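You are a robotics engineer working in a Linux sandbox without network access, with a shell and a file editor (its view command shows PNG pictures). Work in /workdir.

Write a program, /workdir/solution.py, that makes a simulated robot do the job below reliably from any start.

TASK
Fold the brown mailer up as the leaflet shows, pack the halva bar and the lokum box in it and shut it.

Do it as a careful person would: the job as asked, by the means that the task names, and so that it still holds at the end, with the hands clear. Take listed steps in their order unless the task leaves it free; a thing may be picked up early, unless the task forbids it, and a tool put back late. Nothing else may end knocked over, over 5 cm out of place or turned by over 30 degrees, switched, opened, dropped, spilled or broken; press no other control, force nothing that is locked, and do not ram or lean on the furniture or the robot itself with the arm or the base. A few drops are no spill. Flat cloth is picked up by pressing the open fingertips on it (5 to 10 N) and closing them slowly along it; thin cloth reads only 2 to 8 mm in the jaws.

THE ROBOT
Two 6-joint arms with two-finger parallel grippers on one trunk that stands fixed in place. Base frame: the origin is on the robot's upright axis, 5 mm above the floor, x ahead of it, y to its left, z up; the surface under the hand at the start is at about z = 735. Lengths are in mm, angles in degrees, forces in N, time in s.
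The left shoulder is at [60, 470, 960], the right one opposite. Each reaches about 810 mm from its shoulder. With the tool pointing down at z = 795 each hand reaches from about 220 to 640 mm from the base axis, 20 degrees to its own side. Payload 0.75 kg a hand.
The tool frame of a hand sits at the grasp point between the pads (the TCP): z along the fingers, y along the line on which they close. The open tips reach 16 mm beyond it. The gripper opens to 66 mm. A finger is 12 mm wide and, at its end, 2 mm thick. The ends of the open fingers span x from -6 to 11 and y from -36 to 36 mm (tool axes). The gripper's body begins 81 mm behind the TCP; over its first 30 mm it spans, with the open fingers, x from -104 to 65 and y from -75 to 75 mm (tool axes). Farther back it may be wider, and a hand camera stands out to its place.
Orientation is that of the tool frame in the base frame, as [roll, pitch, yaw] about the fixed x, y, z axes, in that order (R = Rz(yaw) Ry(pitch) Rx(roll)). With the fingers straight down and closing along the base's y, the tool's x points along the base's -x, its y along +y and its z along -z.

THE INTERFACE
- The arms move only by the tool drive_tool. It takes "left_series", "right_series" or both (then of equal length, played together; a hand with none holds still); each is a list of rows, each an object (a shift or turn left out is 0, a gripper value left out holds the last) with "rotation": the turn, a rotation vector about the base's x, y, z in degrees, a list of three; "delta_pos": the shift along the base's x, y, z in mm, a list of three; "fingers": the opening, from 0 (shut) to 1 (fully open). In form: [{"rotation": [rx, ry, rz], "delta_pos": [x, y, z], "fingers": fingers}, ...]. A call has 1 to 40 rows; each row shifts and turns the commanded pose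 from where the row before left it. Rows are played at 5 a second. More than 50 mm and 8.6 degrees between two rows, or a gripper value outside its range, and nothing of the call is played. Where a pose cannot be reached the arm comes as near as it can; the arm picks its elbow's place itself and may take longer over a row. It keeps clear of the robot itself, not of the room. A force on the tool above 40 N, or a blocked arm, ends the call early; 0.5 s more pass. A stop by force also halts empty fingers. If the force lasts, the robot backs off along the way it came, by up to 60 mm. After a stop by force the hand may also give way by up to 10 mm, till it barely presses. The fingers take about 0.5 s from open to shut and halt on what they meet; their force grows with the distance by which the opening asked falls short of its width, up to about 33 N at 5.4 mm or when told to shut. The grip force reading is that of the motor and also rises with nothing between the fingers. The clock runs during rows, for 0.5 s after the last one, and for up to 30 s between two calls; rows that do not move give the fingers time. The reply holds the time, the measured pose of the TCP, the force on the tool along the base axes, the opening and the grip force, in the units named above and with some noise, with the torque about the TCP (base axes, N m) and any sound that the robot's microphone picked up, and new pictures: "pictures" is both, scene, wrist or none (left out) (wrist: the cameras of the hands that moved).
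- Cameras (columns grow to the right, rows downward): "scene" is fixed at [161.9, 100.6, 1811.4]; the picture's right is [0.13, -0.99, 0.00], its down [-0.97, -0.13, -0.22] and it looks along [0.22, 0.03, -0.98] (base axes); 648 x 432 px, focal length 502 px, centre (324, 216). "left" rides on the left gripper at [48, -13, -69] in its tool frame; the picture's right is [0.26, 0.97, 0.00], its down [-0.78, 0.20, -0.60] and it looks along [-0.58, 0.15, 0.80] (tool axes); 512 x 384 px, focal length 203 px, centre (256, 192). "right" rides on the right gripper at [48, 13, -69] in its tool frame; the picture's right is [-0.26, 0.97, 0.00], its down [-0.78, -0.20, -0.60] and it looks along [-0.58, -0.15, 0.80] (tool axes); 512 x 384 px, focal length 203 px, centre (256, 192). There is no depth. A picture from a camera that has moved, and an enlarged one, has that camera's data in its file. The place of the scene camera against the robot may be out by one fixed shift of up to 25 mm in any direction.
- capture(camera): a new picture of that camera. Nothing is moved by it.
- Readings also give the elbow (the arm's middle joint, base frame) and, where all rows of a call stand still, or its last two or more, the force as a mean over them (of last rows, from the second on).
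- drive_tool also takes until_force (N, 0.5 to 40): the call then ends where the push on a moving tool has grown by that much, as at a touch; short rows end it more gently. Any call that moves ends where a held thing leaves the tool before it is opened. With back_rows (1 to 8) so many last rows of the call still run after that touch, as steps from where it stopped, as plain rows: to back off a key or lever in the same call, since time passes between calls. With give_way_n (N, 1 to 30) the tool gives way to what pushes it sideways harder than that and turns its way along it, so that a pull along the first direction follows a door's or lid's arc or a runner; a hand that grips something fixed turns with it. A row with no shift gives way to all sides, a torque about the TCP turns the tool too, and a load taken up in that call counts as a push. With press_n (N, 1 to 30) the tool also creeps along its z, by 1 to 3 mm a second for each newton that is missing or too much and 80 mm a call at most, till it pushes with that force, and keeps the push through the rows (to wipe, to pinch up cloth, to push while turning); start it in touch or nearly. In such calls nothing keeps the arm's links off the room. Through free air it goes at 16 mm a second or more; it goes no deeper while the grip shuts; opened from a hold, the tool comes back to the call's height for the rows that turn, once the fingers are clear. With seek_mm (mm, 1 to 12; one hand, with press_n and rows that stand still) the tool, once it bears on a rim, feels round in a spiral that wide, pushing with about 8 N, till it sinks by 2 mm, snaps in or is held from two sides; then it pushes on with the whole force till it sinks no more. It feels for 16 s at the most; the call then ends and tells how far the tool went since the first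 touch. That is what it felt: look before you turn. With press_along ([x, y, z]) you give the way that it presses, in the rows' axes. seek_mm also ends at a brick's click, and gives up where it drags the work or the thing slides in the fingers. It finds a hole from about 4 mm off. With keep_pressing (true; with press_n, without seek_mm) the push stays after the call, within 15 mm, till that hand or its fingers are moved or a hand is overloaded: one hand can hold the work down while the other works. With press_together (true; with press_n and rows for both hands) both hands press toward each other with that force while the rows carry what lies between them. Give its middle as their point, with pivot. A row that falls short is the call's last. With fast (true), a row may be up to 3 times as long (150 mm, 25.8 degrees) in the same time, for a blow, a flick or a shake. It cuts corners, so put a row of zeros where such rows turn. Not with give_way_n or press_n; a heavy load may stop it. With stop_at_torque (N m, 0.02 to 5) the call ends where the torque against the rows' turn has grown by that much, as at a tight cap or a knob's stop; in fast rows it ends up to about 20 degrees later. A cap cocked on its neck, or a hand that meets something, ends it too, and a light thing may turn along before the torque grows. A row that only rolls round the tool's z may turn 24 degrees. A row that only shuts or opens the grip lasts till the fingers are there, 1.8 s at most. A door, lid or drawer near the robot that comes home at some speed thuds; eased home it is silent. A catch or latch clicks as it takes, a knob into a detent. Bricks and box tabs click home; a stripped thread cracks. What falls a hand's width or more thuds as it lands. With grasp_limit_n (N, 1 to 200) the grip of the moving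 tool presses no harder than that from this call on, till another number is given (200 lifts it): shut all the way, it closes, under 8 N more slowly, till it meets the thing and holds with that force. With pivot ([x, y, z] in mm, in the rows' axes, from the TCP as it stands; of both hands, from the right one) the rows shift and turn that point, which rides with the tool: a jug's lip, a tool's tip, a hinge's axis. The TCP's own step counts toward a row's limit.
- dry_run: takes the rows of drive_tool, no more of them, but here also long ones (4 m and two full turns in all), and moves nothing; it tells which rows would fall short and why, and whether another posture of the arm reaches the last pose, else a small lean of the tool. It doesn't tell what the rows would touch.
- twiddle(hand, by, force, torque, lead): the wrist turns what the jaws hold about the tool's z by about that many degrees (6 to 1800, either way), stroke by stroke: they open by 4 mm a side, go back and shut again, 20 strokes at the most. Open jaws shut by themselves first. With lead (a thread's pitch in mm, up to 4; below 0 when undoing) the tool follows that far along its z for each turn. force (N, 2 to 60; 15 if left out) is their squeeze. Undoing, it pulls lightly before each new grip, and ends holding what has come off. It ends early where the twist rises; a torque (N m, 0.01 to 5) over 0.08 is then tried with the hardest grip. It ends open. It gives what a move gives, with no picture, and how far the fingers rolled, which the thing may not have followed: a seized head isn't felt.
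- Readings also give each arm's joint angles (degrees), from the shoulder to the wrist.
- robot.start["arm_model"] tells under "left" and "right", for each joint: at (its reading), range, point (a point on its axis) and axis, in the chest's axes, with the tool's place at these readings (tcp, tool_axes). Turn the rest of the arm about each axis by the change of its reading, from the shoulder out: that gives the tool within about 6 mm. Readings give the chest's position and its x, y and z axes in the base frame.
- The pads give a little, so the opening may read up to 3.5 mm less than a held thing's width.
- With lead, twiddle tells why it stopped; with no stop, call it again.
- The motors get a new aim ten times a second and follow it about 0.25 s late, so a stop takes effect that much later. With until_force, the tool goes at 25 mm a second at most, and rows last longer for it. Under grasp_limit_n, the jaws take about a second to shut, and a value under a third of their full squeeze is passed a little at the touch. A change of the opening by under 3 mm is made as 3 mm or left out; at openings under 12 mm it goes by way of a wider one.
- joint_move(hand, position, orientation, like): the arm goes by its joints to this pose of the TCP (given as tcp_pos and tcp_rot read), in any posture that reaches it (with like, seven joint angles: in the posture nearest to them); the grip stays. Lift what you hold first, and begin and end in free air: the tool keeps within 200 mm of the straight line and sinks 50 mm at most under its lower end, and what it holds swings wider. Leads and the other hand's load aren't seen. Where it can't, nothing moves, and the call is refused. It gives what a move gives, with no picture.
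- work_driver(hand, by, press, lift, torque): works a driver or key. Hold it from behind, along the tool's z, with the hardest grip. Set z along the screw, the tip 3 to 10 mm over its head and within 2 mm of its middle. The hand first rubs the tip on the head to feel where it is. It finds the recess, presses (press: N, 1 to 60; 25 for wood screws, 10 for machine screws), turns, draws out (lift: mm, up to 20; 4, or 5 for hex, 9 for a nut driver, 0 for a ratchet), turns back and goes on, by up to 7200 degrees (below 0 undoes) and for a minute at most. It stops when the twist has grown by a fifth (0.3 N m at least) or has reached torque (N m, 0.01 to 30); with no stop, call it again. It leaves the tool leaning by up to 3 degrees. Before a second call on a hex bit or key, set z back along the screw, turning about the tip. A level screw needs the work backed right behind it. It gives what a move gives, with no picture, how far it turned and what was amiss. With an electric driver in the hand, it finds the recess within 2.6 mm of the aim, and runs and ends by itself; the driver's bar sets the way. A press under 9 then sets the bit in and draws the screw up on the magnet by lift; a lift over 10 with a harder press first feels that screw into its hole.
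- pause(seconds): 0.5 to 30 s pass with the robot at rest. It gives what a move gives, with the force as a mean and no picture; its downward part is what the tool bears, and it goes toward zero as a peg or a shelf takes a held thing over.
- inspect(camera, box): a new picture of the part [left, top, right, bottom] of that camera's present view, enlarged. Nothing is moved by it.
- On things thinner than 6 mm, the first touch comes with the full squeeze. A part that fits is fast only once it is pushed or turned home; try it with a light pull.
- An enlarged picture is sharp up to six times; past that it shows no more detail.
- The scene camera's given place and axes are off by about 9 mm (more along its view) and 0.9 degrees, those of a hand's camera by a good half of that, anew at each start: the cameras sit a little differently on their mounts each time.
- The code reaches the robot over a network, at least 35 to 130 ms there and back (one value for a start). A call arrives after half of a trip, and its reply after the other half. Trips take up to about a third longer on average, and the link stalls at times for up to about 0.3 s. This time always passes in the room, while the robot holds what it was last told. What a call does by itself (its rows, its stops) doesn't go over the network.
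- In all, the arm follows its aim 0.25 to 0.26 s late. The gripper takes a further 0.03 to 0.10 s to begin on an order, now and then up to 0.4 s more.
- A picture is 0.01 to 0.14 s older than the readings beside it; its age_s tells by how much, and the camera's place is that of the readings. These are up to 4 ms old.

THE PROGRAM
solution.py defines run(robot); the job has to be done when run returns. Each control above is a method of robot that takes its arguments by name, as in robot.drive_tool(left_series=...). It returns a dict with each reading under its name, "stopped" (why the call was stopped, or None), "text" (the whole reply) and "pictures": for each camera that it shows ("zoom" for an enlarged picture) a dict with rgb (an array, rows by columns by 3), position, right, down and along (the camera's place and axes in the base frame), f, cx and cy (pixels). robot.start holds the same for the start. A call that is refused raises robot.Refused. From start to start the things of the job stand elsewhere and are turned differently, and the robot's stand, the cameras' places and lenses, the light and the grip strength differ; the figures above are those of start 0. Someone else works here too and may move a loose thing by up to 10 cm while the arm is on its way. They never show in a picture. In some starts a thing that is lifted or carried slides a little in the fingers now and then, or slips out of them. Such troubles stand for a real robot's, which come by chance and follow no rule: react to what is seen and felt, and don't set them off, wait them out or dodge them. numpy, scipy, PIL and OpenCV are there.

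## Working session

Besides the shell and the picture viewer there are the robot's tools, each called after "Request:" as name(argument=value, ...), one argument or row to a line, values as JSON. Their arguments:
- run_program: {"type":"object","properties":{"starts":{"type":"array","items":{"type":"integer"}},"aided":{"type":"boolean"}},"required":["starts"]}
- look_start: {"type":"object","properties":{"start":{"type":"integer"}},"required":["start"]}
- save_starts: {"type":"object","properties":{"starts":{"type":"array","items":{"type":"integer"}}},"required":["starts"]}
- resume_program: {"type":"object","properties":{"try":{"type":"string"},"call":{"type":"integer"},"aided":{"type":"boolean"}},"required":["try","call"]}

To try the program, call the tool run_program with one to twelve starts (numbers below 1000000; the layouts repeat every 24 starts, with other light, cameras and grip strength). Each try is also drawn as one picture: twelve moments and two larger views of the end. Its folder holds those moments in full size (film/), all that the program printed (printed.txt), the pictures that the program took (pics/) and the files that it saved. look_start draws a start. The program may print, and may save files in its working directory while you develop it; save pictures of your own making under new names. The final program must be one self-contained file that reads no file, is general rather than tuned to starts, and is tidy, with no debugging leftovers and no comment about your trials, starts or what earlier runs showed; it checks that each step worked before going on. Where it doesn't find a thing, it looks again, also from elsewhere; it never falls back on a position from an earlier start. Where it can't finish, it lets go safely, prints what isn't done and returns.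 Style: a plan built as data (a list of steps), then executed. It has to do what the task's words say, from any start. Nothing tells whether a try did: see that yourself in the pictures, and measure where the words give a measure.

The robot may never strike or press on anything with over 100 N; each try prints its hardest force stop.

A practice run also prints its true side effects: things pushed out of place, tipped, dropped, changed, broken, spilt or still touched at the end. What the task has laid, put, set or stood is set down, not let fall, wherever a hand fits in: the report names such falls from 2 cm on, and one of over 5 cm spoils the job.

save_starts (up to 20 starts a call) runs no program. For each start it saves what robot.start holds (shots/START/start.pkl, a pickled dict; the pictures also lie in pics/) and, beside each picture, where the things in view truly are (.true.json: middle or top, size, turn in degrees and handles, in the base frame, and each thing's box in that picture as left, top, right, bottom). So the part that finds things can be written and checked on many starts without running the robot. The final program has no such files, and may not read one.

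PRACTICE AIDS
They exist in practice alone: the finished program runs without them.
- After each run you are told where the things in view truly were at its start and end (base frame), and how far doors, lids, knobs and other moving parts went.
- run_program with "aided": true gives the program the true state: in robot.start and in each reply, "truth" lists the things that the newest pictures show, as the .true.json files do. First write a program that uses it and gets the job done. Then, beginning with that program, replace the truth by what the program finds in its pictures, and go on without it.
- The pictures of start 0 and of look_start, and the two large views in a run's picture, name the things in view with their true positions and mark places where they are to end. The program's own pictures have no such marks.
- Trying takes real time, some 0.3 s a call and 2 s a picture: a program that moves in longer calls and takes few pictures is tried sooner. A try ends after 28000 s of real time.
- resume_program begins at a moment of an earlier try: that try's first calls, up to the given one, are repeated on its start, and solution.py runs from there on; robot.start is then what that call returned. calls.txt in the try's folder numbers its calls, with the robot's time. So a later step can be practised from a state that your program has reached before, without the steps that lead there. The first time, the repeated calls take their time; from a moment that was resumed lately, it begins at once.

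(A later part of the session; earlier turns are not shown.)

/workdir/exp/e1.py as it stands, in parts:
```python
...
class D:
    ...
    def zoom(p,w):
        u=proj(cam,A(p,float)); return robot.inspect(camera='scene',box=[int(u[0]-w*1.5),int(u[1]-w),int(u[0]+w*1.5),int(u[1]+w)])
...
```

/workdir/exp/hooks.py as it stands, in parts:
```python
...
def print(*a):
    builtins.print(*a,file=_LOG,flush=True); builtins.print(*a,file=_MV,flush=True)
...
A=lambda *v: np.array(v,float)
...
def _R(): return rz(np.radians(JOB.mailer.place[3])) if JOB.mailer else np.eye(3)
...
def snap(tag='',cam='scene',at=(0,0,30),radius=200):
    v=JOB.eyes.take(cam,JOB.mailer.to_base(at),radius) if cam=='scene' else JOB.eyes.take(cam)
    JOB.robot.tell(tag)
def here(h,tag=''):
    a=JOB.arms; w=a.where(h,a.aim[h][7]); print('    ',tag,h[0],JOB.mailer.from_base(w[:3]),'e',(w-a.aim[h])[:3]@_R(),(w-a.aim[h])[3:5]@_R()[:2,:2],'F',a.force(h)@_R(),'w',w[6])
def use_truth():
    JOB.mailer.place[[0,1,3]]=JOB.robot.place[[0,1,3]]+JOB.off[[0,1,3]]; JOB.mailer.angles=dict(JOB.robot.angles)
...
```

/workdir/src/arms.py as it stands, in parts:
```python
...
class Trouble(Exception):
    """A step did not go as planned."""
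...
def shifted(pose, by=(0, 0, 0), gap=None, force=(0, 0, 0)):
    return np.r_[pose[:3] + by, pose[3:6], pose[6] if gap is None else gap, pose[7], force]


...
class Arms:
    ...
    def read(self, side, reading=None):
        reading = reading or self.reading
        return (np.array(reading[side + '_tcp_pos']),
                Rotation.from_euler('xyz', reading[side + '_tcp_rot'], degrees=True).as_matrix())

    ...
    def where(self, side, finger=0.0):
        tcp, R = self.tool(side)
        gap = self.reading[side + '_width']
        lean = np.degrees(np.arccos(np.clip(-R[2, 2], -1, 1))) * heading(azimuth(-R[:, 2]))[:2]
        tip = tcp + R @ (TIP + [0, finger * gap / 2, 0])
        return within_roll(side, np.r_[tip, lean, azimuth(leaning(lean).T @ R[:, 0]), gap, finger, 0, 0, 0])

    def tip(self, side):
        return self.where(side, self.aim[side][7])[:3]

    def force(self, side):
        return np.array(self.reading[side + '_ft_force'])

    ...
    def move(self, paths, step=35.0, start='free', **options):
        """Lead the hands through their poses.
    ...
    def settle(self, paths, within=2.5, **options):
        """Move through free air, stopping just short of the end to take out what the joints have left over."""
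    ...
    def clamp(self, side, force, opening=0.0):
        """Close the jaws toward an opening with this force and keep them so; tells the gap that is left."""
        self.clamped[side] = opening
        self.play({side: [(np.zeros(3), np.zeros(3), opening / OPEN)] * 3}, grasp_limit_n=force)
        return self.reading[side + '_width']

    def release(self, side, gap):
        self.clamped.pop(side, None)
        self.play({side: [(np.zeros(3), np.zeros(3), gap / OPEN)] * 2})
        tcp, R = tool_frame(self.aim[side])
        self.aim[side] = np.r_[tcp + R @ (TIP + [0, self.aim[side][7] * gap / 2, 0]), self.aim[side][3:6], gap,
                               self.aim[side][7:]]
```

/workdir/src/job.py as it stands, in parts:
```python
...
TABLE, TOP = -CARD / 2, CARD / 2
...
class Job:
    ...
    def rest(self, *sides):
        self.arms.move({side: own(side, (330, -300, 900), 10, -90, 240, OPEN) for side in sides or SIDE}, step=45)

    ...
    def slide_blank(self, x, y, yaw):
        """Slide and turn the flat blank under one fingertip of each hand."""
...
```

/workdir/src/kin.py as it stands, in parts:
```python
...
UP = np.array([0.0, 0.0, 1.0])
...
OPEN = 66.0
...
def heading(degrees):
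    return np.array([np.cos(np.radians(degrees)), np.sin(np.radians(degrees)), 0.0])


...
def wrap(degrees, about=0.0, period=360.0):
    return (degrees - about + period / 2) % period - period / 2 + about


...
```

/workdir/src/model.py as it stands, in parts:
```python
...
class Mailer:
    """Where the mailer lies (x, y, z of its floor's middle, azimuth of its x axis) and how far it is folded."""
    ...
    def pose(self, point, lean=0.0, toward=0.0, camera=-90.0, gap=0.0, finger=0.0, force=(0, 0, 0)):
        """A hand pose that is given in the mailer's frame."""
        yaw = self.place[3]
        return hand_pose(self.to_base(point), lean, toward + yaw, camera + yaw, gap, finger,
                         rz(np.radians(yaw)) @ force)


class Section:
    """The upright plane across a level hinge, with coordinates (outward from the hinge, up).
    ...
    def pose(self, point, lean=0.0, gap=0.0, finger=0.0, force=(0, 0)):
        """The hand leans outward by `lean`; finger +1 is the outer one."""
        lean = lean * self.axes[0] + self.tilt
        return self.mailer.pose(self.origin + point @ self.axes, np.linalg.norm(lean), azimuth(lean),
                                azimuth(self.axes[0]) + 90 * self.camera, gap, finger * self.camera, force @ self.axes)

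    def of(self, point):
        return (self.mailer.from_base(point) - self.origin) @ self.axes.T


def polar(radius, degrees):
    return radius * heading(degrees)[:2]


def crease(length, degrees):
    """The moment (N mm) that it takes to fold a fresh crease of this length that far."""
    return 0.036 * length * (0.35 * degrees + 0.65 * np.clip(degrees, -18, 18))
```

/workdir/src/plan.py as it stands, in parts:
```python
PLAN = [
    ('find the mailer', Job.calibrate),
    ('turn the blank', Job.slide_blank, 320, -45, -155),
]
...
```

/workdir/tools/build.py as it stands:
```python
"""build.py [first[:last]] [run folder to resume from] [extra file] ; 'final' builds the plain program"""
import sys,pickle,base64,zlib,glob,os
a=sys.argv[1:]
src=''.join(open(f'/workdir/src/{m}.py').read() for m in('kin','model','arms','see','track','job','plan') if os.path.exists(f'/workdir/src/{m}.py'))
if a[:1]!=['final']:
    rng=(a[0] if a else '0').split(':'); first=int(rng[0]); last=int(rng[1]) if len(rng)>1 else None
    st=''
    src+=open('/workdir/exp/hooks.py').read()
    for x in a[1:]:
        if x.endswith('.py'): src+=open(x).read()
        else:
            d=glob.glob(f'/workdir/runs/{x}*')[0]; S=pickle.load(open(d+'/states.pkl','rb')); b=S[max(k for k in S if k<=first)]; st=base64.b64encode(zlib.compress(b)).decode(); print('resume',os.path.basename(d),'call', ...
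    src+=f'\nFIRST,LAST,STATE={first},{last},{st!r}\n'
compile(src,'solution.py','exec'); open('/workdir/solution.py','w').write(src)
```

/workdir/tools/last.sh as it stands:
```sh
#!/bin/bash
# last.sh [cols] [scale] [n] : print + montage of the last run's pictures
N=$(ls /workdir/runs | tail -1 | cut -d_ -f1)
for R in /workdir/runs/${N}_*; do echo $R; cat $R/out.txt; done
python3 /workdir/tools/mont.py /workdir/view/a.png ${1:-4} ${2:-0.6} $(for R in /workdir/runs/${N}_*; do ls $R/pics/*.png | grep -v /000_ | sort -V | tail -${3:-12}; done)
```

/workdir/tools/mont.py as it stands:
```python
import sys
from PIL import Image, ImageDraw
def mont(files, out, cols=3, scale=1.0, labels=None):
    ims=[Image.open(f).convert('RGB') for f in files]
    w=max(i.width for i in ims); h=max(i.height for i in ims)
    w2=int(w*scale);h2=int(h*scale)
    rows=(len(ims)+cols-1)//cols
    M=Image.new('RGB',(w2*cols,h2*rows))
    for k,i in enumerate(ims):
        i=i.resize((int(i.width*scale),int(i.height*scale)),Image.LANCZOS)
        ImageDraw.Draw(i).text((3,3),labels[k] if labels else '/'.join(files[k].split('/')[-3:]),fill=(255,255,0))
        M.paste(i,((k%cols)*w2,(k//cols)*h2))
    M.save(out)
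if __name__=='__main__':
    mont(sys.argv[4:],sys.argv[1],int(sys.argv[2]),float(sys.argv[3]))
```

```bash
cd /workdir && cp exp/x.py exp/x_old35.py && cat > exp/x.py <<'EOF'
def look(job,cam='scene'):
    snap('',cam,radius=300); use_truth()
def pinch(job,h,S,L,lean=52,grip=12,press=20):
    arms=job.arms
    arms.settle({h:[S.pose(A(L+5,90),6,OPEN,1),S.pose(A(L+5,TABLE+5),6,OPEN,1)]})
    arms.move({h:[S.pose(A(L+5,TABLE),6,OPEN,1,(0,-2)),S.pose(A(L-3,TABLE),6,OPEN,1,(-2,-2))]},start='onward')
    arms.move({h:[S.pose(S.of(arms.tip(h)),2,OPEN,1,(0,-press))]},start='onward')
    gap=arms.clamp(h,grip,L-11)
    at=S.of(arms.where(h,-S.camera)[:3])
    arms.aim[h]=S.pose(at,2,gap,-1,(0,-press))
    arms.move({h:[S.pose(at+A(0,2*np.sin(np.radians(-l))),l,gap,-1,(0,-press)) for l in (1,0,-1,-3,-6,-20,-35,-lean)]},start='onward')
    print('pinch',gap,arms.reading[h+'_width'],arms.force(h))
    arms.move({h:shifted(arms.aim[h],force=-12*UP)},start='onward')
    arms.clamped.clear()
    arms.move({h:[S.pose(at+A(0,2),-lean,OPEN,-1,(0,-6)),S.pose(at+A(0,2),-lean,OPEN,-1),S.pose(at+A(-5,30),-lean,OPEN,-1),S.pose(at+A(0,90),-10,OPEN,-1)]},start='onward')
def slide(job):
    job.slide_blank(350,-50,-162); job.off=job.mailer.place-job.robot.place; job.off[3]=wrap(job.off[3]); print(job.off)
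def lift(job):
    pinch(job,'right',Section(job.mailer,'front',1,35),61); look(job,'right')
    pinch(job,'right',Section(job.mailer,'flap',-1,35),55); look(job,'right'); job.rest('right')
def held(place,a,r=38,gap=3,force=(0,0)):
    return Section(Mailer(place),'front',1,35,-10).pose(polar(r,a),90-a,gap,0,force)
def front(job):
    look(job); arms,m=job.arms,job.mailer; h='left'; z=m.place[2]
    arms.settle({h:[shifted(held(m.place,36,90,44),60*UP),held(m.place,36,80,44),held(m.place,36,38,30)]})
    arms.aim[h][6]=arms.clamp(h,33); here(h,'grip')
    p0,p1,p2=m.place.copy(),A(345,170,z,-172),A(345,-30,z,-172)
    arms.move({h:[held(p0+(p1-p0)*k,a,force=(0,-f)) for k,a,f in ((0,45,2),(.25,60,3),(.5,75,3),(.75,90,4),(1,105,4),(1,120,5),(1,135,5),(1,150,5))]},start='onward'); m.place=p1; here(h); snap('folded',h)
    arms.move({h:[held(p1+(p2-p1)*k,a,force=(0,-f)) for k,a,f in ((0,135,4),(0,120,3),(.2,100,2),(.5,85,1),(1,82,0))]},start='onward'); m.place=p2; here(h); snap('carried')
def back(job):
    look(job); arms,m=job.arms,job.mailer; h='right'; r=24
    S=Section(m,'flap',-1,35)
    arms.settle({h:[S.pose(A(70,110),52,44),S.pose(polar(75,36),52,44),S.pose(polar(r,38),52,24)]})
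    arms.aim[h][6]=arms.clamp(h,33); here(h,'grip')
    S=Section(m,'back',-1,35); L=arms.aim['left']
    def P(t,H):
        b=np.interp(t,(0,20,50),(36,22,2))
        return S.pose(polar(175.5,t)+polar(r,t+b)-A(H*2.5*np.sin(np.radians(t)),0),90-t-b+H*np.sin(np.radians(t)),3,0,(-H,-crease(190,t)/118*H/5))
    inward=heading(m.place[3]+90)
    for ts in (((0,3),(8,6),(18,6),(30,5.5)),((45,5),(60,4.5)),((78,4.3),(95,4.2)),((78,2.6),(62,1.3),(50,0))):
        arms.move({h:[P(*t) for t in ts],'left':[shifted(L,force=t[1]*inward) for t in ts]},start='onward'); here(h); here('left'); snap(str(ts[-1]),radius=260)
    arms.release(h,30); arms.move({h:S.pose(polar(260,50),40,30)}); snap('free',h)
def over(job):
    look(job,'left'); arms,m=job.arms,job.mailer; h='right'
    S=Section(m,'back',-1,35)
    def F(t,k): return k*polar(min(crease(190,t),6.8*(t-48))/52,t+108)
    def P(t,k=1,r=52): return S.pose(polar(r,t)+polar(4,t-90),np.interp(t,(70,100,150),(66,50,20)),0,0,F(t,k))
    def Q(t,k=1): return held(job.p2,np.interp(t,(85,135,150),(82,38,33)),force=(F(t,k)[0],0))
    job.p2=A(345,-30,m.place[2],-172)
    arms.move({h:[S.pose(A(200,190),45),S.pose(A(170,70),64),S.pose(A(100,44),66),S.pose(A(44,43),66)]}); here(h); snap('under',h)
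    for ts in ((60,72,85),(100,115),(128,140),(152,)):
        arms.move({h:[P(t) for t in ts],'left':[Q(t) for t in ts]},start='onward',step=12); here(h); snap(str(ts[-1]),radius=260)
    ts=(135,115,95,70)
    arms.move({h:[P(t,max(0,(t-85)/68)) for t in ts]+[S.pose(A(100,100),60)],'left':[Q(t,max(0,(t-85)/68)) for t in ts]},start='onward',step=12); snap('free',radius=260)
PLAN[1:]=[('slide',slide),('lift',lift),('front',front),('back',back),('over',over)]
EOF
python3 tools/build.py 1 026 exp/x.py
```

```text
resume 026_start22 call 33
```

Request:
resume_program(
  try="026_start22",
  call=33,
  aided=true,
)

```text
start 22: the program ran to its end; ended at 185 s after 63 calls; force stops 0; side effects: none; picture: runs/037_start22/film.png
truly, at the start (base frame, mm): brown mailer middle [330.0, -123.0, 743.0], turned -112.0 degrees; halva bar middle [325.0, 365.0, 750.0], turned 23.0 degrees; brown mailer inside top [333.0, -125.0, 744.0], turned -112.0 degrees; lokum box middle [337.0, -503.0, 751.0], turned -94.0 degrees; brown mailer left outer wall middle [378.0, -4.0, 743.0], turned to -0.0 degrees (shut 90.0, open 0.0); brown mailer left wall top middle [391.0, 28.0, 743.0], turned to 0.0 degrees (shut 90.0, open 0.0); brown mailer left front ear middle [294.0, 22.0, 743.0], turned to -0.0 degrees (shut 90.0, open 0.0); brown mailer left inner wall middle [404.0, 59.0, 743.0], turned to 0.0 degrees (shut 90.0, open 0.0); brown mailer right lid wing middle [453.0, -292.0, 743.0], turned to 0.0 degrees (shut 90.0, open 0.0); brown mailer right back ear middle [365.0, -269.0, 743.0], turned to 0.0 degrees (shut 90.0, open 0.0); brown mailer left back ear middle [457.0, -44.0, 743.0], turned to 0.0 degrees (shut 90.0, open 0.0); brown mailer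 right outer wall middle [281.0, -242.0, 743.0], turned to -0.0 degrees (shut 90.0, open 0.0); brown mailer right wall top middle [268.0, -274.0, 743.0], turned to 0.0 degrees (shut 90.0, open 0.0); brown mailer lid middle [494.0, -190.0, 743.0], turned to -0.0 degrees (shut 90.0, open 0.0); brown mailer front wall middle [247.0, -89.0, 743.0], turned to 0.0 degrees (shut 90.0, open 0.0); brown mailer back wall middle [413.0, -157.0, 743.0], turned to -0.0 degrees (shut 90.0, open 0.0)
truly, at the end (base frame, mm): brown mailer middle [302.0, 111.0, 743.0], turned -167.0 degrees; halva bar middle [325.0, 365.0, 750.0], turned 23.0 degrees; brown mailer inside top [303.0, 107.0, 744.0], turned -167.0 degrees; lokum box middle [337.0, -503.0, 751.0], turned -94.0 degrees; brown mailer back wall middle [322.0, 25.0, 751.0], turned to 15.9 degrees (shut 90.0, open 0.0); brown mailer tuck flap middle [358.0, -133.0, 804.0], turned to 24.1 degrees (shut 90.0, open 0.0); brown mailer lid middle [341.0, -58.0, 773.0], turned to -1.8 degrees (shut 90.0, open 0.0); brown mailer right back ear middle [204.0, -1.0, 751.0], turned to 0.3 degrees (shut 90.0, open 0.0); brown mailer left back ear middle [440.0, 53.0, 751.0], turned to 0.1 degrees (shut 90.0, open 0.0); brown mailer right lid wing middle [235.0, -84.0, 774.0], turned to 1.2 degrees (shut 90.0, open 0.0); brown mailer right outer wall middle [176.0, 82.0, 743.0], turned to 0.3 degrees (shut 90.0, open 0.0); brown mailer left lid wing middle [448.0, -34.0, 774.0], turned to 0.2 degrees (shut 90.0, open 0.0); brown mailer left outer wall middle [428.0, 140.0, 743.0], turned to 0.1 degrees (shut 90.0, open 0.0); brown mailer front wall middle [282.0, 197.0, 747.0], turned to 9.0 degrees (shut 90.0, open 0.0); brown mailer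 left wall top middle [461.0, 148.0, 743.0], turned to 0.2 degrees (shut 90.0, open 0.0); brown mailer right front ear middle [164.0, 169.0, 747.0], turned to -0.6 degrees (shut 90.0, open 0.0)
truly, parts that move: brown mailer left outer wall turns from 90 (shut) to 0 (open) degrees: -0 at the start, -0 to 0.5 on the way, 0.1 at the end; brown mailer left wall top turns from 90 (shut) to 0 (open) degrees: 0 at the start, 0 to 0.2 on the way, 0.2 at the end; brown mailer left front ear turns from 90 (shut) to 0 (open) degrees: -0 at the start, -0.2 to 0.6 on the way, 0.5 at the end; brown mailer left inner wall turns from 90 (shut) to 0 (open) degrees: 0 at the start, -0.1 to 0 on the way, -0 at the end; brown mailer right lid wing turns from 90 (shut) to 0 (open) degrees: 0 at the start, 0 to 1.4 on the way, 1.2 at the end; brown mailer right back ear turns from 90 (shut) to 0 (open) degrees: 0 at the start, 0 to 0.4 on the way, 0.3 at the end; brown mailer left back ear turns from 90 (shut) to 0 (open) degrees: 0 at the start, 0 to 0.2 on the way, 0.1 at the end; brown mailer right outer wall turns from 90 (shut) to 0 (open) degrees: -0 at the start, -5.5 to 0.8 on the way, 0.3 at the end
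```

```bash
cd /workdir && tools/last.sh 4 0.5 16
```

```text
/workdir/runs/037_start22
== 1 slide (call 34, 61.8 s)
[ 325.  -123.1  744.5 -112.6]
[ 347.5  -60.3  744.5 -157.9]
[-4.5 -0.3  1.5  0.1]
== 2 lift (call 40, 77.5 s)
pinch 64.7 51.2 [ 3.3  4.2 18. ]
50   TRUE  [ 353.  -73.  743. -159.]  front=8 ROu=1
pinch 60.1 51.2 [-1.  -6.9 18.6]
59   TRUE  [ 343.  -63.  743. -158.]  front=8 flap=25 RWi=1
== 3 front (call 60, 131.0 s)
61   TRUE  [ 343.  -63.  743. -158.]  front=8 flap=25 RWi=1
     grip l [ 33.7 -89.   23.2] e [-1.3  0.8  0.9] [ 0.4 -0.3] F [ 0.3 -4.3  4.8] w 0.0
      l [ 35.2 -25.6  20.4] e [0.2 0.5 1.4] [-0.3 -1.1] F [  6.8 -14.5  12.3] w 0.0
66   TRUE folded [ 343.  -65.  743. -158.]  front=5 flap=25 RWi=1
      l [ 35.4 -66.6  36.2] e [ 0.4 -2.3 -1.5] [ 0. -0.] F [ 2.2 -6.6  2.1] w 0.0
68   TRUE carried [ 343.  -65.  743. -158.]  front=6 flap=25 RWi=1
== 4 back (call 68, 149.6 s)
69   TRUE  [ 343.  -65.  743. -158.]  front=6 flap=25 RWi=1
     grip r [ 35.4 252.7  15. ] e [ 0.4 -0.7  0.2] [0.  0.4] F [0.4 0.5 4.4] w 2.0
      r [ 37.7 210.6 102.5] e [  2.7 -10.4  -2.4] [-1.2  0.9] F [-5.4  2.1 -4.9] w 2.0
      l [  1.  -97.7  39.1] e [1.9 3.4 1.4] [-0.3 -1.2] F [ 1.6 -9.7  1. ] w 0.0
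74   TRUE (30, 5.5) [ 326.  -38.  763. -157.] tilt14 front=9 back=2 lid=1 flap=25 LfEa=1 LOu=0 RWi=1 ROu=-4
      r [ 37.4 144.3 170.5] e [ 2.4 -4.  -2.7] [-0.6  0.5] F [-0.8  4.7 -4.4] w 2.1
      l [  1.  -98.2  39.1] e [2.  2.9 1.4] [-0.1 -1. ] F [  1.8 -10.7   1.2] w 0.0
76   TRUE (60, 4.5) [ 314.  -11.  767. -156.] tilt16 front=9 back=16 lid=11 flap=16 LfEa=1 LOu=0 RWi=1 ROu=-6
      r [ 36.3  26.5 197.7] e [ 1.3 -3.8 -1. ] [0.2 1.4] F [5.1 8.2 0.7] w 2.1
      l [  1.1 -98.1  39.1] e [2.  3.  1.4] [-0.1 -1. ] F [-0.1 -7.1  0.6] w 0.0
78   TRUE (95, 4.2) [ 305.   17.  748. -156.] tilt5 front=10 back=58 lid=12 flap=18 LfEa=1 RWi=1
      r [ 36.8 187.1 150.3] e [ 1.8  0.5 -3.1] [-0.2  0. ] F [ 0.7 -1.   1.9] w 2.0
      l [   1.5 -100.    38.2] e [2.4 1.2 0.6] [-0.2 -0.5] F [-0.  -1.6  1.7] w 0.0
80   TRUE (50, 0) [ 332.  -42.  756. -158.] tilt11 front=10 back=25 flap=16 LfEa=1 RWi=1 ROu=-2 RTo=-2
83   TRUE free [ 332.  -43.  743. -158.]  front=9 back=18 lid=-1 flap=21 LfEa=0 RfEa=-0 RWi=1 ROu=0
== 5 over (call 83, 169.8 s)
84   TRUE  [ 332.  -43.  743. -158.]  front=9 back=18 lid=-1 flap=21 LfEa=0 RfEa=-0 RWi=1 ROu=0
      r [ 33.6 102.4  46.2] e [-1.4 -0.6  3.2] [ 0.3 -0.2] F [-3.2  1.   0.6] w 0.0
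86   TRUE under [ 314.   36.  749. -161.] tilt6 front=9 back=15 lid=-1 flap=27 LfEa=0 RfEa=-1 RWi=1 ROu=1
      r [39.1 58.1 53.3] e [ 4.1 -9.5  1.8] [-0.7  0.2] F [-6.2 -0.2 -7.3] w 0.0
88   TRUE 85 [ 307.   76.  744. -164.] tilt2 front=9 back=16 lid=-1 flap=26 LfEa=0 RfEa=-1 RWi=1 ROu=1
      r [42.5 31.3 46. ] e [ 7.5 -9.4 -2.8] [-0.9  0. ] F [ 1.3  0.5 -4.9] w 0.0
90   TRUE 115 [ 304.   99.  743. -166.]  front=9 back=17 lid=-1 flap=26 LfEa=0 RfEa=-1 RWi=1
      r [43.  16.7 31.6] e [ 8.  -5.1 -4.9] [-0.9 -0.3] F [6.  3.9 2.5] w 0.0
92   TRUE 140 [ 303.  106.  745. -166.] tilt3 front=9 back=17 lid=-1 flap=26 LfEa=0 RfEa=-1 RWi=1
      r [43.1 13.9 20.5] e [ 8.1 -1.1 -7.4] [-1.  -0.1] F [7.  4.1 2.8] w 0.0
94   TRUE 152 [ 303.  109.  745. -167.] tilt2 front=9 back=12 lid=-2 flap=26 LfEa=0 RfEa=-1 RWi=1
96   TRUE free [ 302.  111.  743. -167.]  front=9 back=16 lid=-2 flap=24 LfEa=0 RfEa=-1 RWi=1
end 96 184.5
```

View /workdir/view/a.png

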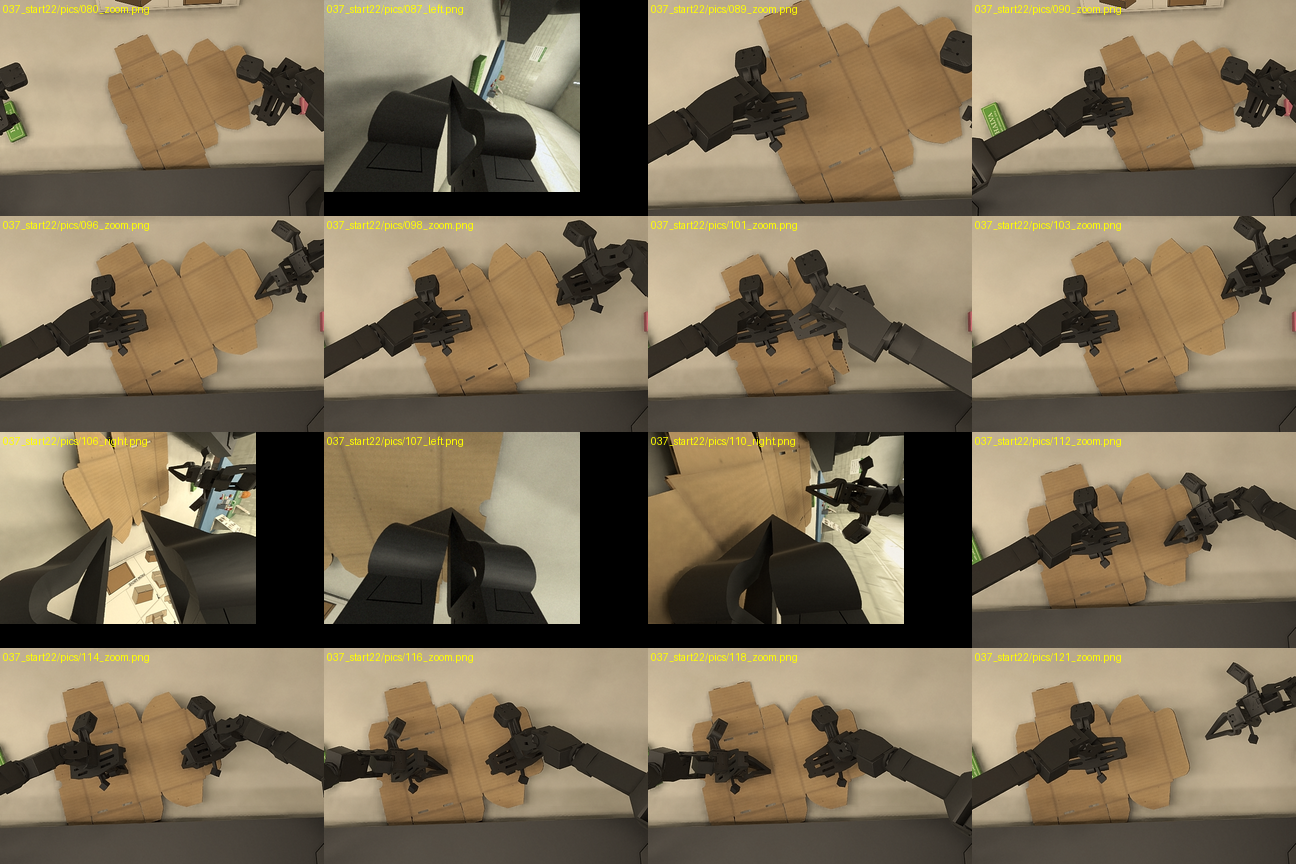

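```bash
cd /workdir && sed -n 10,24p runs/037_start22/moves.txt; cat exp/x.py > exp/y.py; cat >> exp/y.py <<'EOF'
def probe(job):
    arms=job.arms; h='right'; S=Section(job.mailer,'front',1,35); L=61; press=20
    arms.settle({h:[S.pose(A(L+5,90),6,OPEN,1),S.pose(A(L+5,TABLE+5),6,OPEN,1)]})
    arms.move({h:[S.pose(A(L+5,TABLE),6,OPEN,1,(0,-2)),S.pose(A(L-3,TABLE),6,OPEN,1,(-2,-2))]},start='onward'); here(h,'edge')
    arms.move({h:[S.pose(S.of(arms.tip(h)),2,OPEN,1,(0,-press))]},start='onward'); here(h,'down')
    gap=arms.clamp(h,12,50); here(h,'shut')
    at=S.of(arms.where(h,-S.camera)[:3]); print('inner',at)
    arms.aim[h]=S.pose(at,2,gap,-1,(0,-press))
    for l in (0,-3,-8,-14,-20,-26,-32,-40,-50):
        arms.move({h:S.pose(at+A(0,2*np.sin(np.radians(-l))),l,gap,-1,(0,-press))},start='onward',step=12)
        job.robot.capture(camera=h)
        print(l,arms.reading[h+'_width'],arms.reading[h+'_finger_force'],S.of(arms.where(h,-1)[:3]),S.of(arms.where(h,1)[:3]),arms.force(h)@_R(),[job.robot.angles.get(k) for k in('front','left front ear','right front ear')],job.robot.place)
        if arms.reading[h+'_finger_force']<2: break
PLAN[2:]=[('probe',probe)]
EOF
python3 tools/build.py 2 037 exp/y.py
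```

```text
41   r [  36.5 -128.5   20.2] e[ 1.5 -3.5  2.7] F[-1.8 -1.3  2.6] w65.7
42   r [  33.3 -121.6    3. ] e[-1.7  3.4 -0.5] F[1.  0.8 3. ] w65.7
43   r [  35.  -124.1    1.3] e[-0.   0.9 -2.2] F[4.5 5.6 2. ] w65.7
44   r [  36.  -118.    -2.4] e[ 1.  -1.  -0.9] F[-0.8 -4.7  0.7] w66.0
45   r [  35.1 -115.1   -2.4] e[ 0.1  3.  -0. ] F[ 3.9  0.7 17.5] w65.4
47   r [ 33.4 -51.7   2.2] e[-1.6 -1.7 -0.1] F[-4.6 -2.7 18. ] w51.2
pinch 64.7 51.2 [ 3.3  4.2 18. ]
48   r [ 34.3 -52.    2.3] e[-0.7 -2.   0. ] F[-2.5 -2.  11.4] w48.9
49   r [ 36.7 -49.9  88.6] e[ 1.7  0.1 -2.1] F[8.1 7.9 1. ] w66.0
50   TRUE  [ 353.  -73.  743. -159.]  front=8 ROu=1
51   r [ 32.2 295.4  18.1] e[-2.8  0.9  0.6] F[-1.3 -0.3  3.2] w66.0
52   r [ 33.5 294.2   4.5] e[-1.5 -0.3  1. ] F[-0.9 -0.3  3.1] w66.0
53   r [ 35.5 293.8  -0.7] e[0.5 7.3 0.8] F[-0.   6.6  7.4] w66.0
54   r [ 35.6 294.   -1. ] e[ 0.6  0.2 -0.3] F[-3.5  1.3 20.1] w66.0
56   r [ 35.6 235.7   3.7] e[0.6 4.6 0.5] F[ 3.4  6.1 18.6] w51.2
resume 037_start22 call 40
```

Request:
resume_program(
  try="037_start22",
  call=40,
  aided=true,
)

```text
start 22: the program ran to its end; ended at 100 s after 18 calls; force stops 0; side effects: sweet box is still touched; picture: runs/038_start22/film.png
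truly, at the start (base frame, mm): brown mailer middle [330.0, -123.0, 743.0], turned -112.0 degrees; halva bar middle [325.0, 365.0, 750.0], turned 23.0 degrees; brown mailer inside top [333.0, -125.0, 744.0], turned -112.0 degrees; lokum box middle [337.0, -503.0, 751.0], turned -94.0 degrees; brown mailer left outer wall middle [378.0, -4.0, 743.0], turned to -0.0 degrees (shut 90.0, open 0.0); brown mailer left wall top middle [391.0, 28.0, 743.0], turned to 0.0 degrees (shut 90.0, open 0.0); brown mailer left front ear middle [294.0, 22.0, 743.0], turned to -0.0 degrees (shut 90.0, open 0.0); brown mailer left inner wall middle [404.0, 59.0, 743.0], turned to 0.0 degrees (shut 90.0, open 0.0); brown mailer right lid wing middle [453.0, -292.0, 743.0], turned to 0.0 degrees (shut 90.0, open 0.0); brown mailer right back ear middle [365.0, -269.0, 743.0], turned to 0.0 degrees (shut 90.0, open 0.0); brown mailer left back ear middle [457.0, -44.0, 743.0], turned to 0.0 degrees (shut 90.0, open 0.0); brown mailer right outer wall middle [281.0, -242.0, 743.0], turned to -0.0 degrees (shut 90.0, open 0.0); brown mailer right wall top middle [268.0, -274.0, 743.0], turned to 0.0 degrees (shut 90.0, open 0.0); brown mailer lid middle [494.0, -190.0, 743.0], turned to -0.0 degrees (shut 90.0, open 0.0); brown mailer front wall middle [247.0, -89.0, 743.0], turned to 0.0 degrees (shut 90.0, open 0.0); brown mailer back wall middle [413.0, -157.0, 743.0], turned to -0.0 degrees (shut 90.0, open 0.0)
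truly, at the end (base frame, mm): brown mailer middle [352.0, -63.0, 743.0], turned -157.0 degrees; halva bar middle [325.0, 365.0, 750.0], turned 23.0 degrees; brown mailer inside top [354.0, -66.0, 744.0], turned -157.0 degrees; lokum box middle [337.0, -503.0, 751.0], turned -94.0 degrees; brown mailer front wall middle [318.0, 20.0, 745.0], turned to 4.9 degrees (shut 90.0, open 0.0); brown mailer right front ear middle [207.0, -28.0, 745.0], turned to 0.0 degrees (shut 90.0, open 0.0); brown mailer right outer wall middle [233.0, -112.0, 743.0], turned to 0.1 degrees (shut 90.0, open 0.0); brown mailer right wall top middle [202.0, -125.0, 743.0], turned to -0.0 degrees (shut 90.0, open 0.0); brown mailer left front ear middle [430.0, 65.0, 745.0], turned to 0.0 degrees (shut 90.0, open 0.0); brown mailer back wall middle [387.0, -145.0, 743.0], turned to 0.0 degrees (shut 90.0, open 0.0); brown mailer left outer wall middle [472.0, -13.0, 743.0], turned to 0.0 degrees (shut 90.0, open 0.0); brown mailer right inner wall middle [171.0, -138.0, 743.0], turned to -0.0 degrees (shut 90.0, open 0.0); brown mailer right back ear middle [275.0, -191.0, 743.0], turned to 0.0 degrees (shut 90.0, open 0.0); brown mailer left wall top middle [503.0, 0.0, 743.0], turned to 0.0 degrees (shut 90.0, open 0.0); brown mailer left back ear middle [498.0, -97.0, 743.0], turned to 0.0 degrees (shut 90.0, open 0.0); brown mailer left inner wall middle [534.0, 13.0, 743.0], turned to 0.0 degrees (shut 90.0, open 0.0)
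truly, parts that move: brown mailer left outer wall turns from 90 (shut) to 0 (open) degrees: -0 at the start, -0 to -0 on the way, 0 at the end; brown mailer left wall top turns from 90 (shut) to 0 (open) degrees: 0 at the start, 0 to 0 on the way, 0 at the end; brown mailer left front ear turns from 90 (shut) to 0 (open) degrees: -0 at the start, -0 to -0 on the way, 0 at the end; brown mailer left inner wall turns from 90 (shut) to 0 (open) degrees: 0 at the start, 0 to 0 on the way, 0 at the end; brown mailer right lid wing turns from 90 (shut) to 0 (open) degrees: 0 at the start, 0 to 0 on the way, 0 at the end; brown mailer right back ear turns from 90 (shut) to 0 (open) degrees: 0 at the start, 0 to 0 on the way, 0 at the end; brown mailer left back ear turns from 90 (shut) to 0 (open) degrees: 0 at the start, 0 to 0 on the way, 0 at the end; brown mailer right outer wall turns from 90 (shut) to 0 (open) degrees: -0 at the start, -0 to 0.1 on the way, 0.1 at the end
```

```bash
cd /workdir && tools/last.sh 4 0.5 16
```

```text
/workdir/runs/038_start22
== 2 probe (call 41, 77.6 s)
     edge r [  34.6 -118.    -2.3] e [-0.4 -1.  -0.8] [ 0.4 -0.1] F [ -8.2 -11.6  -0.6] w 66.0
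     down r [  35.3 -117.7   -2.5] e [ 0.3  0.4 -0.2] [ 0.7 -0.5] F [-6.9 -9.2 15.3] w 65.7
     shut r [  35.4 -117.3   -2.2] e [0.4 0.8 0.1] [ 0.7 -0.3] F [-7.  -8.7 14.9] w 65.3
inner [-7.   0.4]
0 65.1 10.5 [-7.   0.7] [58.1  0.5] [-5.3 -5.3 15.1] [2.9, 0.0, 0.0] [ 352.  -62.  743. -158.]
-3 65.0 10.2 [-6.7  0.9] [58.2  3.9] [-6.7 -6.2 13.8] [5.9, 0.0, 0.0] [ 352.  -62.  743. -158.]
-8 64.7 9.4 [-7.   0.8] [57.2  9.2] [-5.7 -5.2 14.9] [11.2, 0.0, 0.0] [ 352.  -62.  743. -158.]
-14 64.5 11.8 [-7.2  0.9] [55.6 15.8] [-6.  -6.4 14.3] [17.6, 0.0, 0.0] [ 352.  -62.  743. -158.]
-20 49.8 0.0 [-3.5  1.2] [43.5 17.7] [-2.7 -2.7 13.7] [4.9, 0.0, 0.0] [ 352.  -63.  743. -157.]
end 58 99.7
```

```bash
cd /workdir
python3 - <<'EOF'
s=open('exp/x.py').read()
s=s.replace("grip=12,press=20):","grip=6,press=20,push=4):")
s=s.replace("2,OPEN,1,(0,-press))","2,OPEN,1,(-push,-press))").replace("gap,-1,(0,-press))","gap,-1,(-push,-press))")
s=s.replace("def front(job):\n    look(job);","def front(job):\n    look(job); assert job.mailer['front']>20;")
s=s.replace("print('pinch',gap,arms.reading[h+'_width'],arms.force(h))","print('pinch',gap,arms.reading[h+'_width'],arms.reading[h+'_finger_force'],arms.force(h))")
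open('exp/x.py','w').write(s)
EOF
python3 tools/build.py 2 037 exp/x.py
```

```text
resume 037_start22 call 40
```

Request:
resume_program(
  try="037_start22",
  call=40,
  aided=true,
)

```text
start 22: the program ran to its end; ended at 126 s after 20 calls; force stops 0; side effects: none; picture: runs/039_start22/film.png
truly, at the start (base frame, mm): brown mailer middle [330.0, -123.0, 743.0], turned -112.0 degrees; halva bar middle [325.0, 365.0, 750.0], turned 23.0 degrees; brown mailer inside top [333.0, -125.0, 744.0], turned -112.0 degrees; lokum box middle [337.0, -503.0, 751.0], turned -94.0 degrees; brown mailer left outer wall middle [378.0, -4.0, 743.0], turned to -0.0 degrees (shut 90.0, open 0.0); brown mailer left wall top middle [391.0, 28.0, 743.0], turned to 0.0 degrees (shut 90.0, open 0.0); brown mailer left front ear middle [294.0, 22.0, 743.0], turned to -0.0 degrees (shut 90.0, open 0.0); brown mailer left inner wall middle [404.0, 59.0, 743.0], turned to 0.0 degrees (shut 90.0, open 0.0); brown mailer right lid wing middle [453.0, -292.0, 743.0], turned to 0.0 degrees (shut 90.0, open 0.0); brown mailer right back ear middle [365.0, -269.0, 743.0], turned to 0.0 degrees (shut 90.0, open 0.0); brown mailer left back ear middle [457.0, -44.0, 743.0], turned to 0.0 degrees (shut 90.0, open 0.0); brown mailer right outer wall middle [281.0, -242.0, 743.0], turned to -0.0 degrees (shut 90.0, open 0.0); brown mailer right wall top middle [268.0, -274.0, 743.0], turned to 0.0 degrees (shut 90.0, open 0.0); brown mailer lid middle [494.0, -190.0, 743.0], turned to -0.0 degrees (shut 90.0, open 0.0); brown mailer front wall middle [247.0, -89.0, 743.0], turned to 0.0 degrees (shut 90.0, open 0.0); brown mailer back wall middle [413.0,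 -157.0, 743.0], turned to -0.0 degrees (shut 90.0, open 0.0)
truly, at the end (base frame, mm): brown mailer middle [357.0, -66.0, 743.0], turned -158.0 degrees; halva bar middle [325.0, 365.0, 750.0], turned 23.0 degrees; brown mailer inside top [358.0, -70.0, 744.0], turned -158.0 degrees; lokum box middle [337.0, -503.0, 751.0], turned -94.0 degrees; brown mailer tuck flap middle [453.0, -306.0, 754.0], turned to 25.4 degrees (shut 90.0, open 0.0); brown mailer lid middle [423.0, -231.0, 743.0], turned to -0.0 degrees (shut 90.0, open 0.0); brown mailer right lid wing middle [322.0, -273.0, 743.0], turned to 0.7 degrees (shut 90.0, open 0.0); brown mailer back wall middle [390.0, -149.0, 743.0], turned to -0.0 degrees (shut 90.0, open 0.0); brown mailer left lid wing middle [525.0, -191.0, 743.0], turned to 0.1 degrees (shut 90.0, open 0.0); brown mailer right back ear middle [277.0, -193.0, 743.0], turned to 0.7 degrees (shut 90.0, open 0.0); brown mailer left back ear middle [502.0, -103.0, 743.0], turned to 0.0 degrees (shut 90.0, open 0.0); brown mailer right outer wall middle [237.0, -114.0, 743.0], turned to 0.1 degrees (shut 90.0, open 0.0); brown mailer right wall top middle [206.0, -127.0, 743.0], turned to 0.3 degrees (shut 90.0, open 0.0); brown mailer left outer wall middle [476.0, -18.0, 743.0], turned to 0.0 degrees (shut 90.0, open 0.0); brown mailer right inner wall middle [175.0, -139.0, 743.0], turned to 0.4 degrees (shut 90.0, open 0.0); brown mailer left wall top middle [508.0, -5.0, 743.0], turned to 0.1 degrees (shut 90.0, open 0.0)
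truly, parts that move: brown mailer left outer wall turns from 90 (shut) to 0 (open) degrees: -0 at the start, -0 to -0 on the way, 0 at the end; brown mailer left wall top turns from 90 (shut) to 0 (open) degrees: 0 at the start, 0 to 0.1 on the way, 0.1 at the end; brown mailer left front ear turns from 90 (shut) to 0 (open) degrees: -0 at the start, -0.1 to -0 on the way, -0.1 at the end; brown mailer left inner wall turns from 90 (shut) to 0 (open) degrees: 0 at the start, 0 to 0.2 on the way, 0.2 at the end; brown mailer right lid wing turns from 90 (shut) to 0 (open) degrees: 0 at the start, 0 to 0.7 on the way, 0.7 at the end; brown mailer right back ear turns from 90 (shut) to 0 (open) degrees: 0 at the start, 0 to 0.7 on the way, 0.7 at the end; brown mailer left back ear turns from 90 (shut) to 0 (open) degrees: 0 at the start, 0 to 0 on the way, 0 at the end; brown mailer right outer wall turns from 90 (shut) to 0 (open) degrees: -0 at the start, -0 to 0.1 on the way, 0.1 at the end
```

```bash
cd /workdir && tools/last.sh 4 0.5 16
```

```text
/workdir/runs/039_start22
== 2 lift (call 41, 77.6 s)
pinch 65.7 51.5 0.1 [ 1.2  5.  18.9]
52   TRUE  [ 357.  -67.  743. -158.]  front=4 RfEa=1 RbEa=1
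pinch 62.1 54.3 4.3 [ 1.  -9.2 21. ]
   ! 59 ['stopped in row 6 (right hand): the held thing left the tool; the commanded pose is now the measured one']
FAILED Trouble('stopped in row 6 (right hand): the held thing left the tool; the commanded pose is now the measured one')
60   TRUE fail [ 357.  -66.  743. -158.]  front=4 flap=25 RfEa=1 RbEa=1 RWi=1
end 60 125.4
```

```bash
cd /workdir; python3 - <<'EOF'
import glob,numpy as np,cv2
from PIL import Image
fs=sorted(glob.glob('runs/035_start22/pics/*zoom.png'))[-8:]
ims=[]
for f in (fs[0],fs[3],fs[6],fs[7]):
    im=np.array(Image.open(f).convert('RGB')); print(im.shape); ims.append((255*(im/255.)**.55).astype(np.uint8))
Image.fromarray(np.vstack([np.hstack(ims[:2]),np.hstack(ims[2:])])).save('view/a.png')
EOF
grep -c . runs/035_start22/calls.txt; ls runs/035_start22; python3 - <<'EOF'
import pickle
for n,kw,r in pickle.load(open('/workdir/runs/035_start22/log.pkl','rb'))[-4:]:
    print(n,len(kw['right_series']),r['right_joint angles'],r['right_ft_force'],r['right_ft_torque'],r['right_width'],r.get('sound'))
print(r['text'][-400:])
EOF
```

```text
(384, 512, 3)
(384, 512, 3)
(384, 512, 3)
(384, 512, 3)
69
calls.txt
film
film.png
log.pkl
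moves.txt
out.txt
pics
printed.txt
solution.py
states.pkl
62 1 [65.1, 44.8, 0.0, 79.9, 6.6, 48.5, 33.0] [1.7, 9.0, 23.6] [-0.99, -0.2, -0.09] 64.5 None
64 1 [64.2, 44.0, 0.0, 81.6, 9.8, 46.7, 29.9] [3.8, 9.1, 25.6] [-1.15, -0.12, -0.08] 64.4 None
66 1 [63.0, 43.0, 0.0, 83.9, 14.3, 44.4, 25.5] [3.0, 8.7, 25.2] [-1.09, -0.09, -0.15] 64.2 None
68 1 [61.7, 42.2, 0.0, 86.6, 18.9, 42.1, 20.4] [-0.9, 3.1, 20.3] [-0.27, -0.08, 0.01] 48.4 None
, -152.0]
right_ft_force: [-0.9, 3.1, 20.3]
right_ft_torque: [-0.27, -0.08, 0.01]
right_width: 48.4
right_finger_force: 0.2
right_joint angles: [61.7, 42.2, 0.0, 86.6, 18.9, 42.1, 20.4]
right_elbow: [176.1, -254.0, 1142.1]
right joints allow a turn about the tool's z of: [150.0, -190.0]
chest position: [-0.3, 0.3, 959.8]
chest axes: [[1.0, 0.0, 0.0002], [0.0, 1.0, -0.0001], [-0.0002, 0.0001, 1.0]]
```

View /workdir/view/a.png

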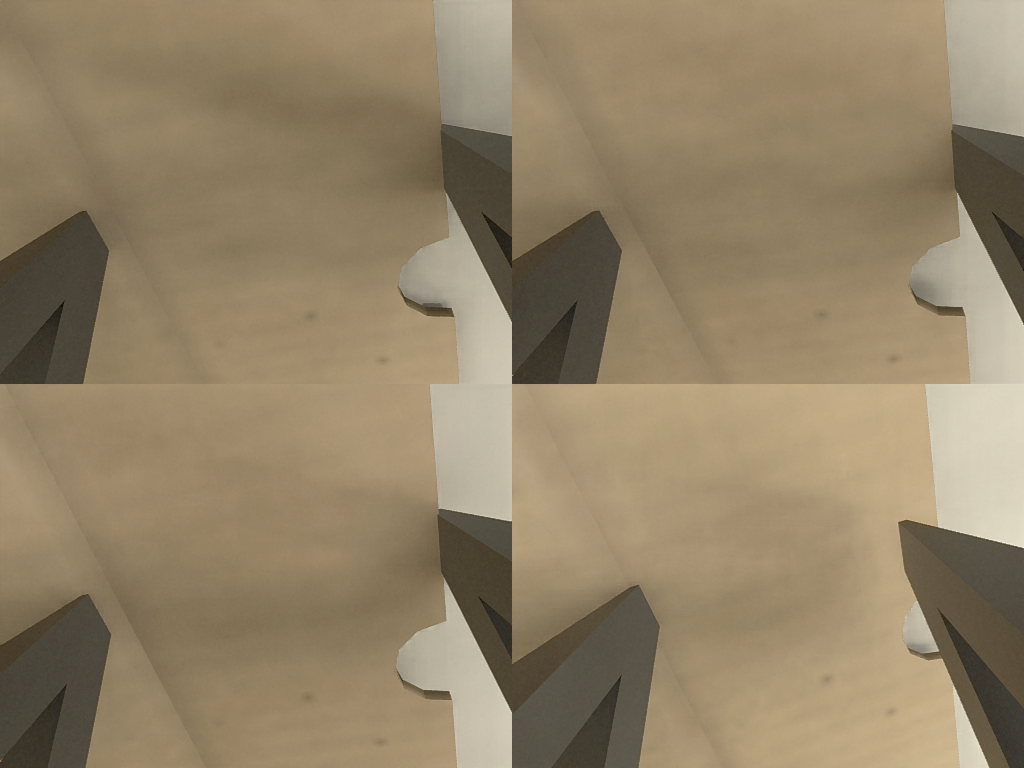

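```bash
cd /workdir && cat exp/x.py > exp/y.py; cat >> exp/y.py <<'EOF'
def probe(job,g0,grip,press,l0):
    arms=job.arms; h='right'; S=Section(job.mailer,'front',1,35); L=61
    arms.settle({h:[S.pose(A(L+5,60),6,g0,1),S.pose(A(L+5,TABLE+5),6,g0,1)]})
    arms.move({h:[S.pose(A(L+5,TABLE),6,g0,1,(0,-2)),S.pose(A(L-3,TABLE),6,g0,1,(-2,-2))]},start='onward')
    arms.move({h:[S.pose(S.of(arms.tip(h)),l0,g0,1,(0,-press))]},start='onward'); here(h,'down')
    gap=arms.clamp(h,grip,50)
    at=S.of(arms.where(h,-S.camera)[:3]); print('inner',at,gap)
    arms.aim[h]=S.pose(at,l0,gap,-1,(0,-press))
    for l in (0,-6,-14,-17,-20,-23,-27,-32,-40,-50):
        try: arms.move({h:S.pose(at+A(0,2*np.sin(np.radians(-l))),l,gap,-1,(0,-press))},start='onward',step=12)
        except Trouble: pass
        job.robot.capture(camera=h)
        print(l,arms.reading[h+'_width'],arms.reading[h+'_finger_force'],S.of(arms.where(h,-1)[:3]),arms.force(h)@_R(),np.array(arms.reading[h+'_ft_torque'])@_R()*100,[job.robot.angles.get(k) for k in('front','left front ear','right front ear','left outer','right outer')])
        if arms.reading[h+'_finger_force']<2: break
    arms.release(h,66); arms.move({h:S.pose(at+A(0,50),l,66,-1)}); look(job,h)
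    if job.mailer['front']>15: raise Trouble('done')
PLAN[2:]=[('probe',probe,59,12,20,2.6),('probe',probe,57,12,12,2.6),('probe',probe,66,25,20,2.6)]
EOF
python3 tools/build.py 2 037 exp/y.py
```

```text
resume 037_start22 call 40
```

Request:
resume_program(
  try="037_start22",
  call=40,
  aided=true,
)

```text
start 22: the program ran to its end; ended at 133 s after 56 calls; force stops 0; side effects: sweet box is still touched; sweet box right front ear is still touched; sweet box right inner is still touched; picture: runs/040_start22/film.png
truly, at the start (base frame, mm): brown mailer middle [330.0, -123.0, 743.0], turned -112.0 degrees; halva bar middle [325.0, 365.0, 750.0], turned 23.0 degrees; brown mailer inside top [333.0, -125.0, 744.0], turned -112.0 degrees; lokum box middle [337.0, -503.0, 751.0], turned -94.0 degrees; brown mailer left outer wall middle [378.0, -4.0, 743.0], turned to -0.0 degrees (shut 90.0, open 0.0); brown mailer left wall top middle [391.0, 28.0, 743.0], turned to 0.0 degrees (shut 90.0, open 0.0); brown mailer left front ear middle [294.0, 22.0, 743.0], turned to -0.0 degrees (shut 90.0, open 0.0); brown mailer left inner wall middle [404.0, 59.0, 743.0], turned to 0.0 degrees (shut 90.0, open 0.0); brown mailer right lid wing middle [453.0, -292.0, 743.0], turned to 0.0 degrees (shut 90.0, open 0.0); brown mailer right back ear middle [365.0, -269.0, 743.0], turned to 0.0 degrees (shut 90.0, open 0.0); brown mailer left back ear middle [457.0, -44.0, 743.0], turned to 0.0 degrees (shut 90.0, open 0.0); brown mailer right outer wall middle [281.0, -242.0, 743.0], turned to -0.0 degrees (shut 90.0, open 0.0); brown mailer right wall top middle [268.0, -274.0, 743.0], turned to 0.0 degrees (shut 90.0, open 0.0); brown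 mailer lid middle [494.0, -190.0, 743.0], turned to -0.0 degrees (shut 90.0, open 0.0); brown mailer front wall middle [247.0, -89.0, 743.0], turned to 0.0 degrees (shut 90.0, open 0.0); brown mailer back wall middle [413.0, -157.0, 743.0], turned to -0.0 degrees (shut 90.0, open 0.0)
truly, at the end (base frame, mm): brown mailer middle [346.0, -91.0, 768.0], turned -156.0 degrees; halva bar middle [325.0, 365.0, 750.0], turned 23.0 degrees; brown mailer inside top [348.0, -94.0, 769.0], turned -156.0 degrees; lokum box middle [337.0, -503.0, 751.0], turned -94.0 degrees; brown mailer front wall middle [310.0, -11.0, 775.0], turned to 17.9 degrees (shut 90.0, open 0.0); brown mailer right front ear middle [200.0, -60.0, 771.0], turned to -13.4 degrees (shut 90.0, open 0.0); brown mailer right outer wall middle [229.0, -144.0, 770.0], turned to -0.9 degrees (shut 90.0, open 0.0); brown mailer right wall top middle [198.0, -158.0, 770.0], turned to 0.0 degrees (shut 90.0, open 0.0); brown mailer left front ear middle [420.0, 39.0, 772.0], turned to 0.0 degrees (shut 90.0, open 0.0); brown mailer back wall middle [383.0, -172.0, 770.0], turned to -0.4 degrees (shut 90.0, open 0.0); brown mailer left outer wall middle [463.0, -37.0, 766.0], turned to 0.7 degrees (shut 90.0, open 0.0); brown mailer right inner wall middle [167.0, -172.0, 770.0], turned to 0.0 degrees (shut 90.0, open 0.0); brown mailer right back ear middle [272.0, -221.0, 772.0], turned to 0.0 degrees (shut 90.0, open 0.0); brown mailer left wall top middle [494.0, -23.0, 765.0], turned to 0.1 degrees (shut 90.0, open 0.0); brown mailer left back ear middle [493.0, -121.0, 768.0], turned to 0.5 degrees (shut 90.0, open 0.0); brown mailer left inner wall middle [524.0, -10.0, 765.0], turned to 0.1 degrees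 (shut 90.0, open 0.0)
truly, parts that move: brown mailer left outer wall turns from 90 (shut) to 0 (open) degrees: -0 at the start, -0 to 0.7 on the way, 0.7 at the end; brown mailer left wall top turns from 90 (shut) to 0 (open) degrees: 0 at the start, 0 to 0.1 on the way, 0.1 at the end; brown mailer left front ear turns from 90 (shut) to 0 (open) degrees: -0 at the start, -0 to -0 on the way, 0 at the end; brown mailer left inner wall turns from 90 (shut) to 0 (open) degrees: 0 at the start, 0 to 0.1 on the way, 0.1 at the end; brown mailer right lid wing turns from 90 (shut) to 0 (open) degrees: 0 at the start, 0 to 0 on the way, 0 at the end; brown mailer right back ear turns from 90 (shut) to 0 (open) degrees: 0 at the start, 0 to 0 on the way, 0 at the end; brown mailer left back ear turns from 90 (shut) to 0 (open) degrees: 0 at the start, 0 to 0.5 on the way, 0.5 at the end; brown mailer right outer wall turns from 90 (shut) to 0 (open) degrees: -0 at the start, -0.9 to 0.1 on the way, -0.9 at the end
```

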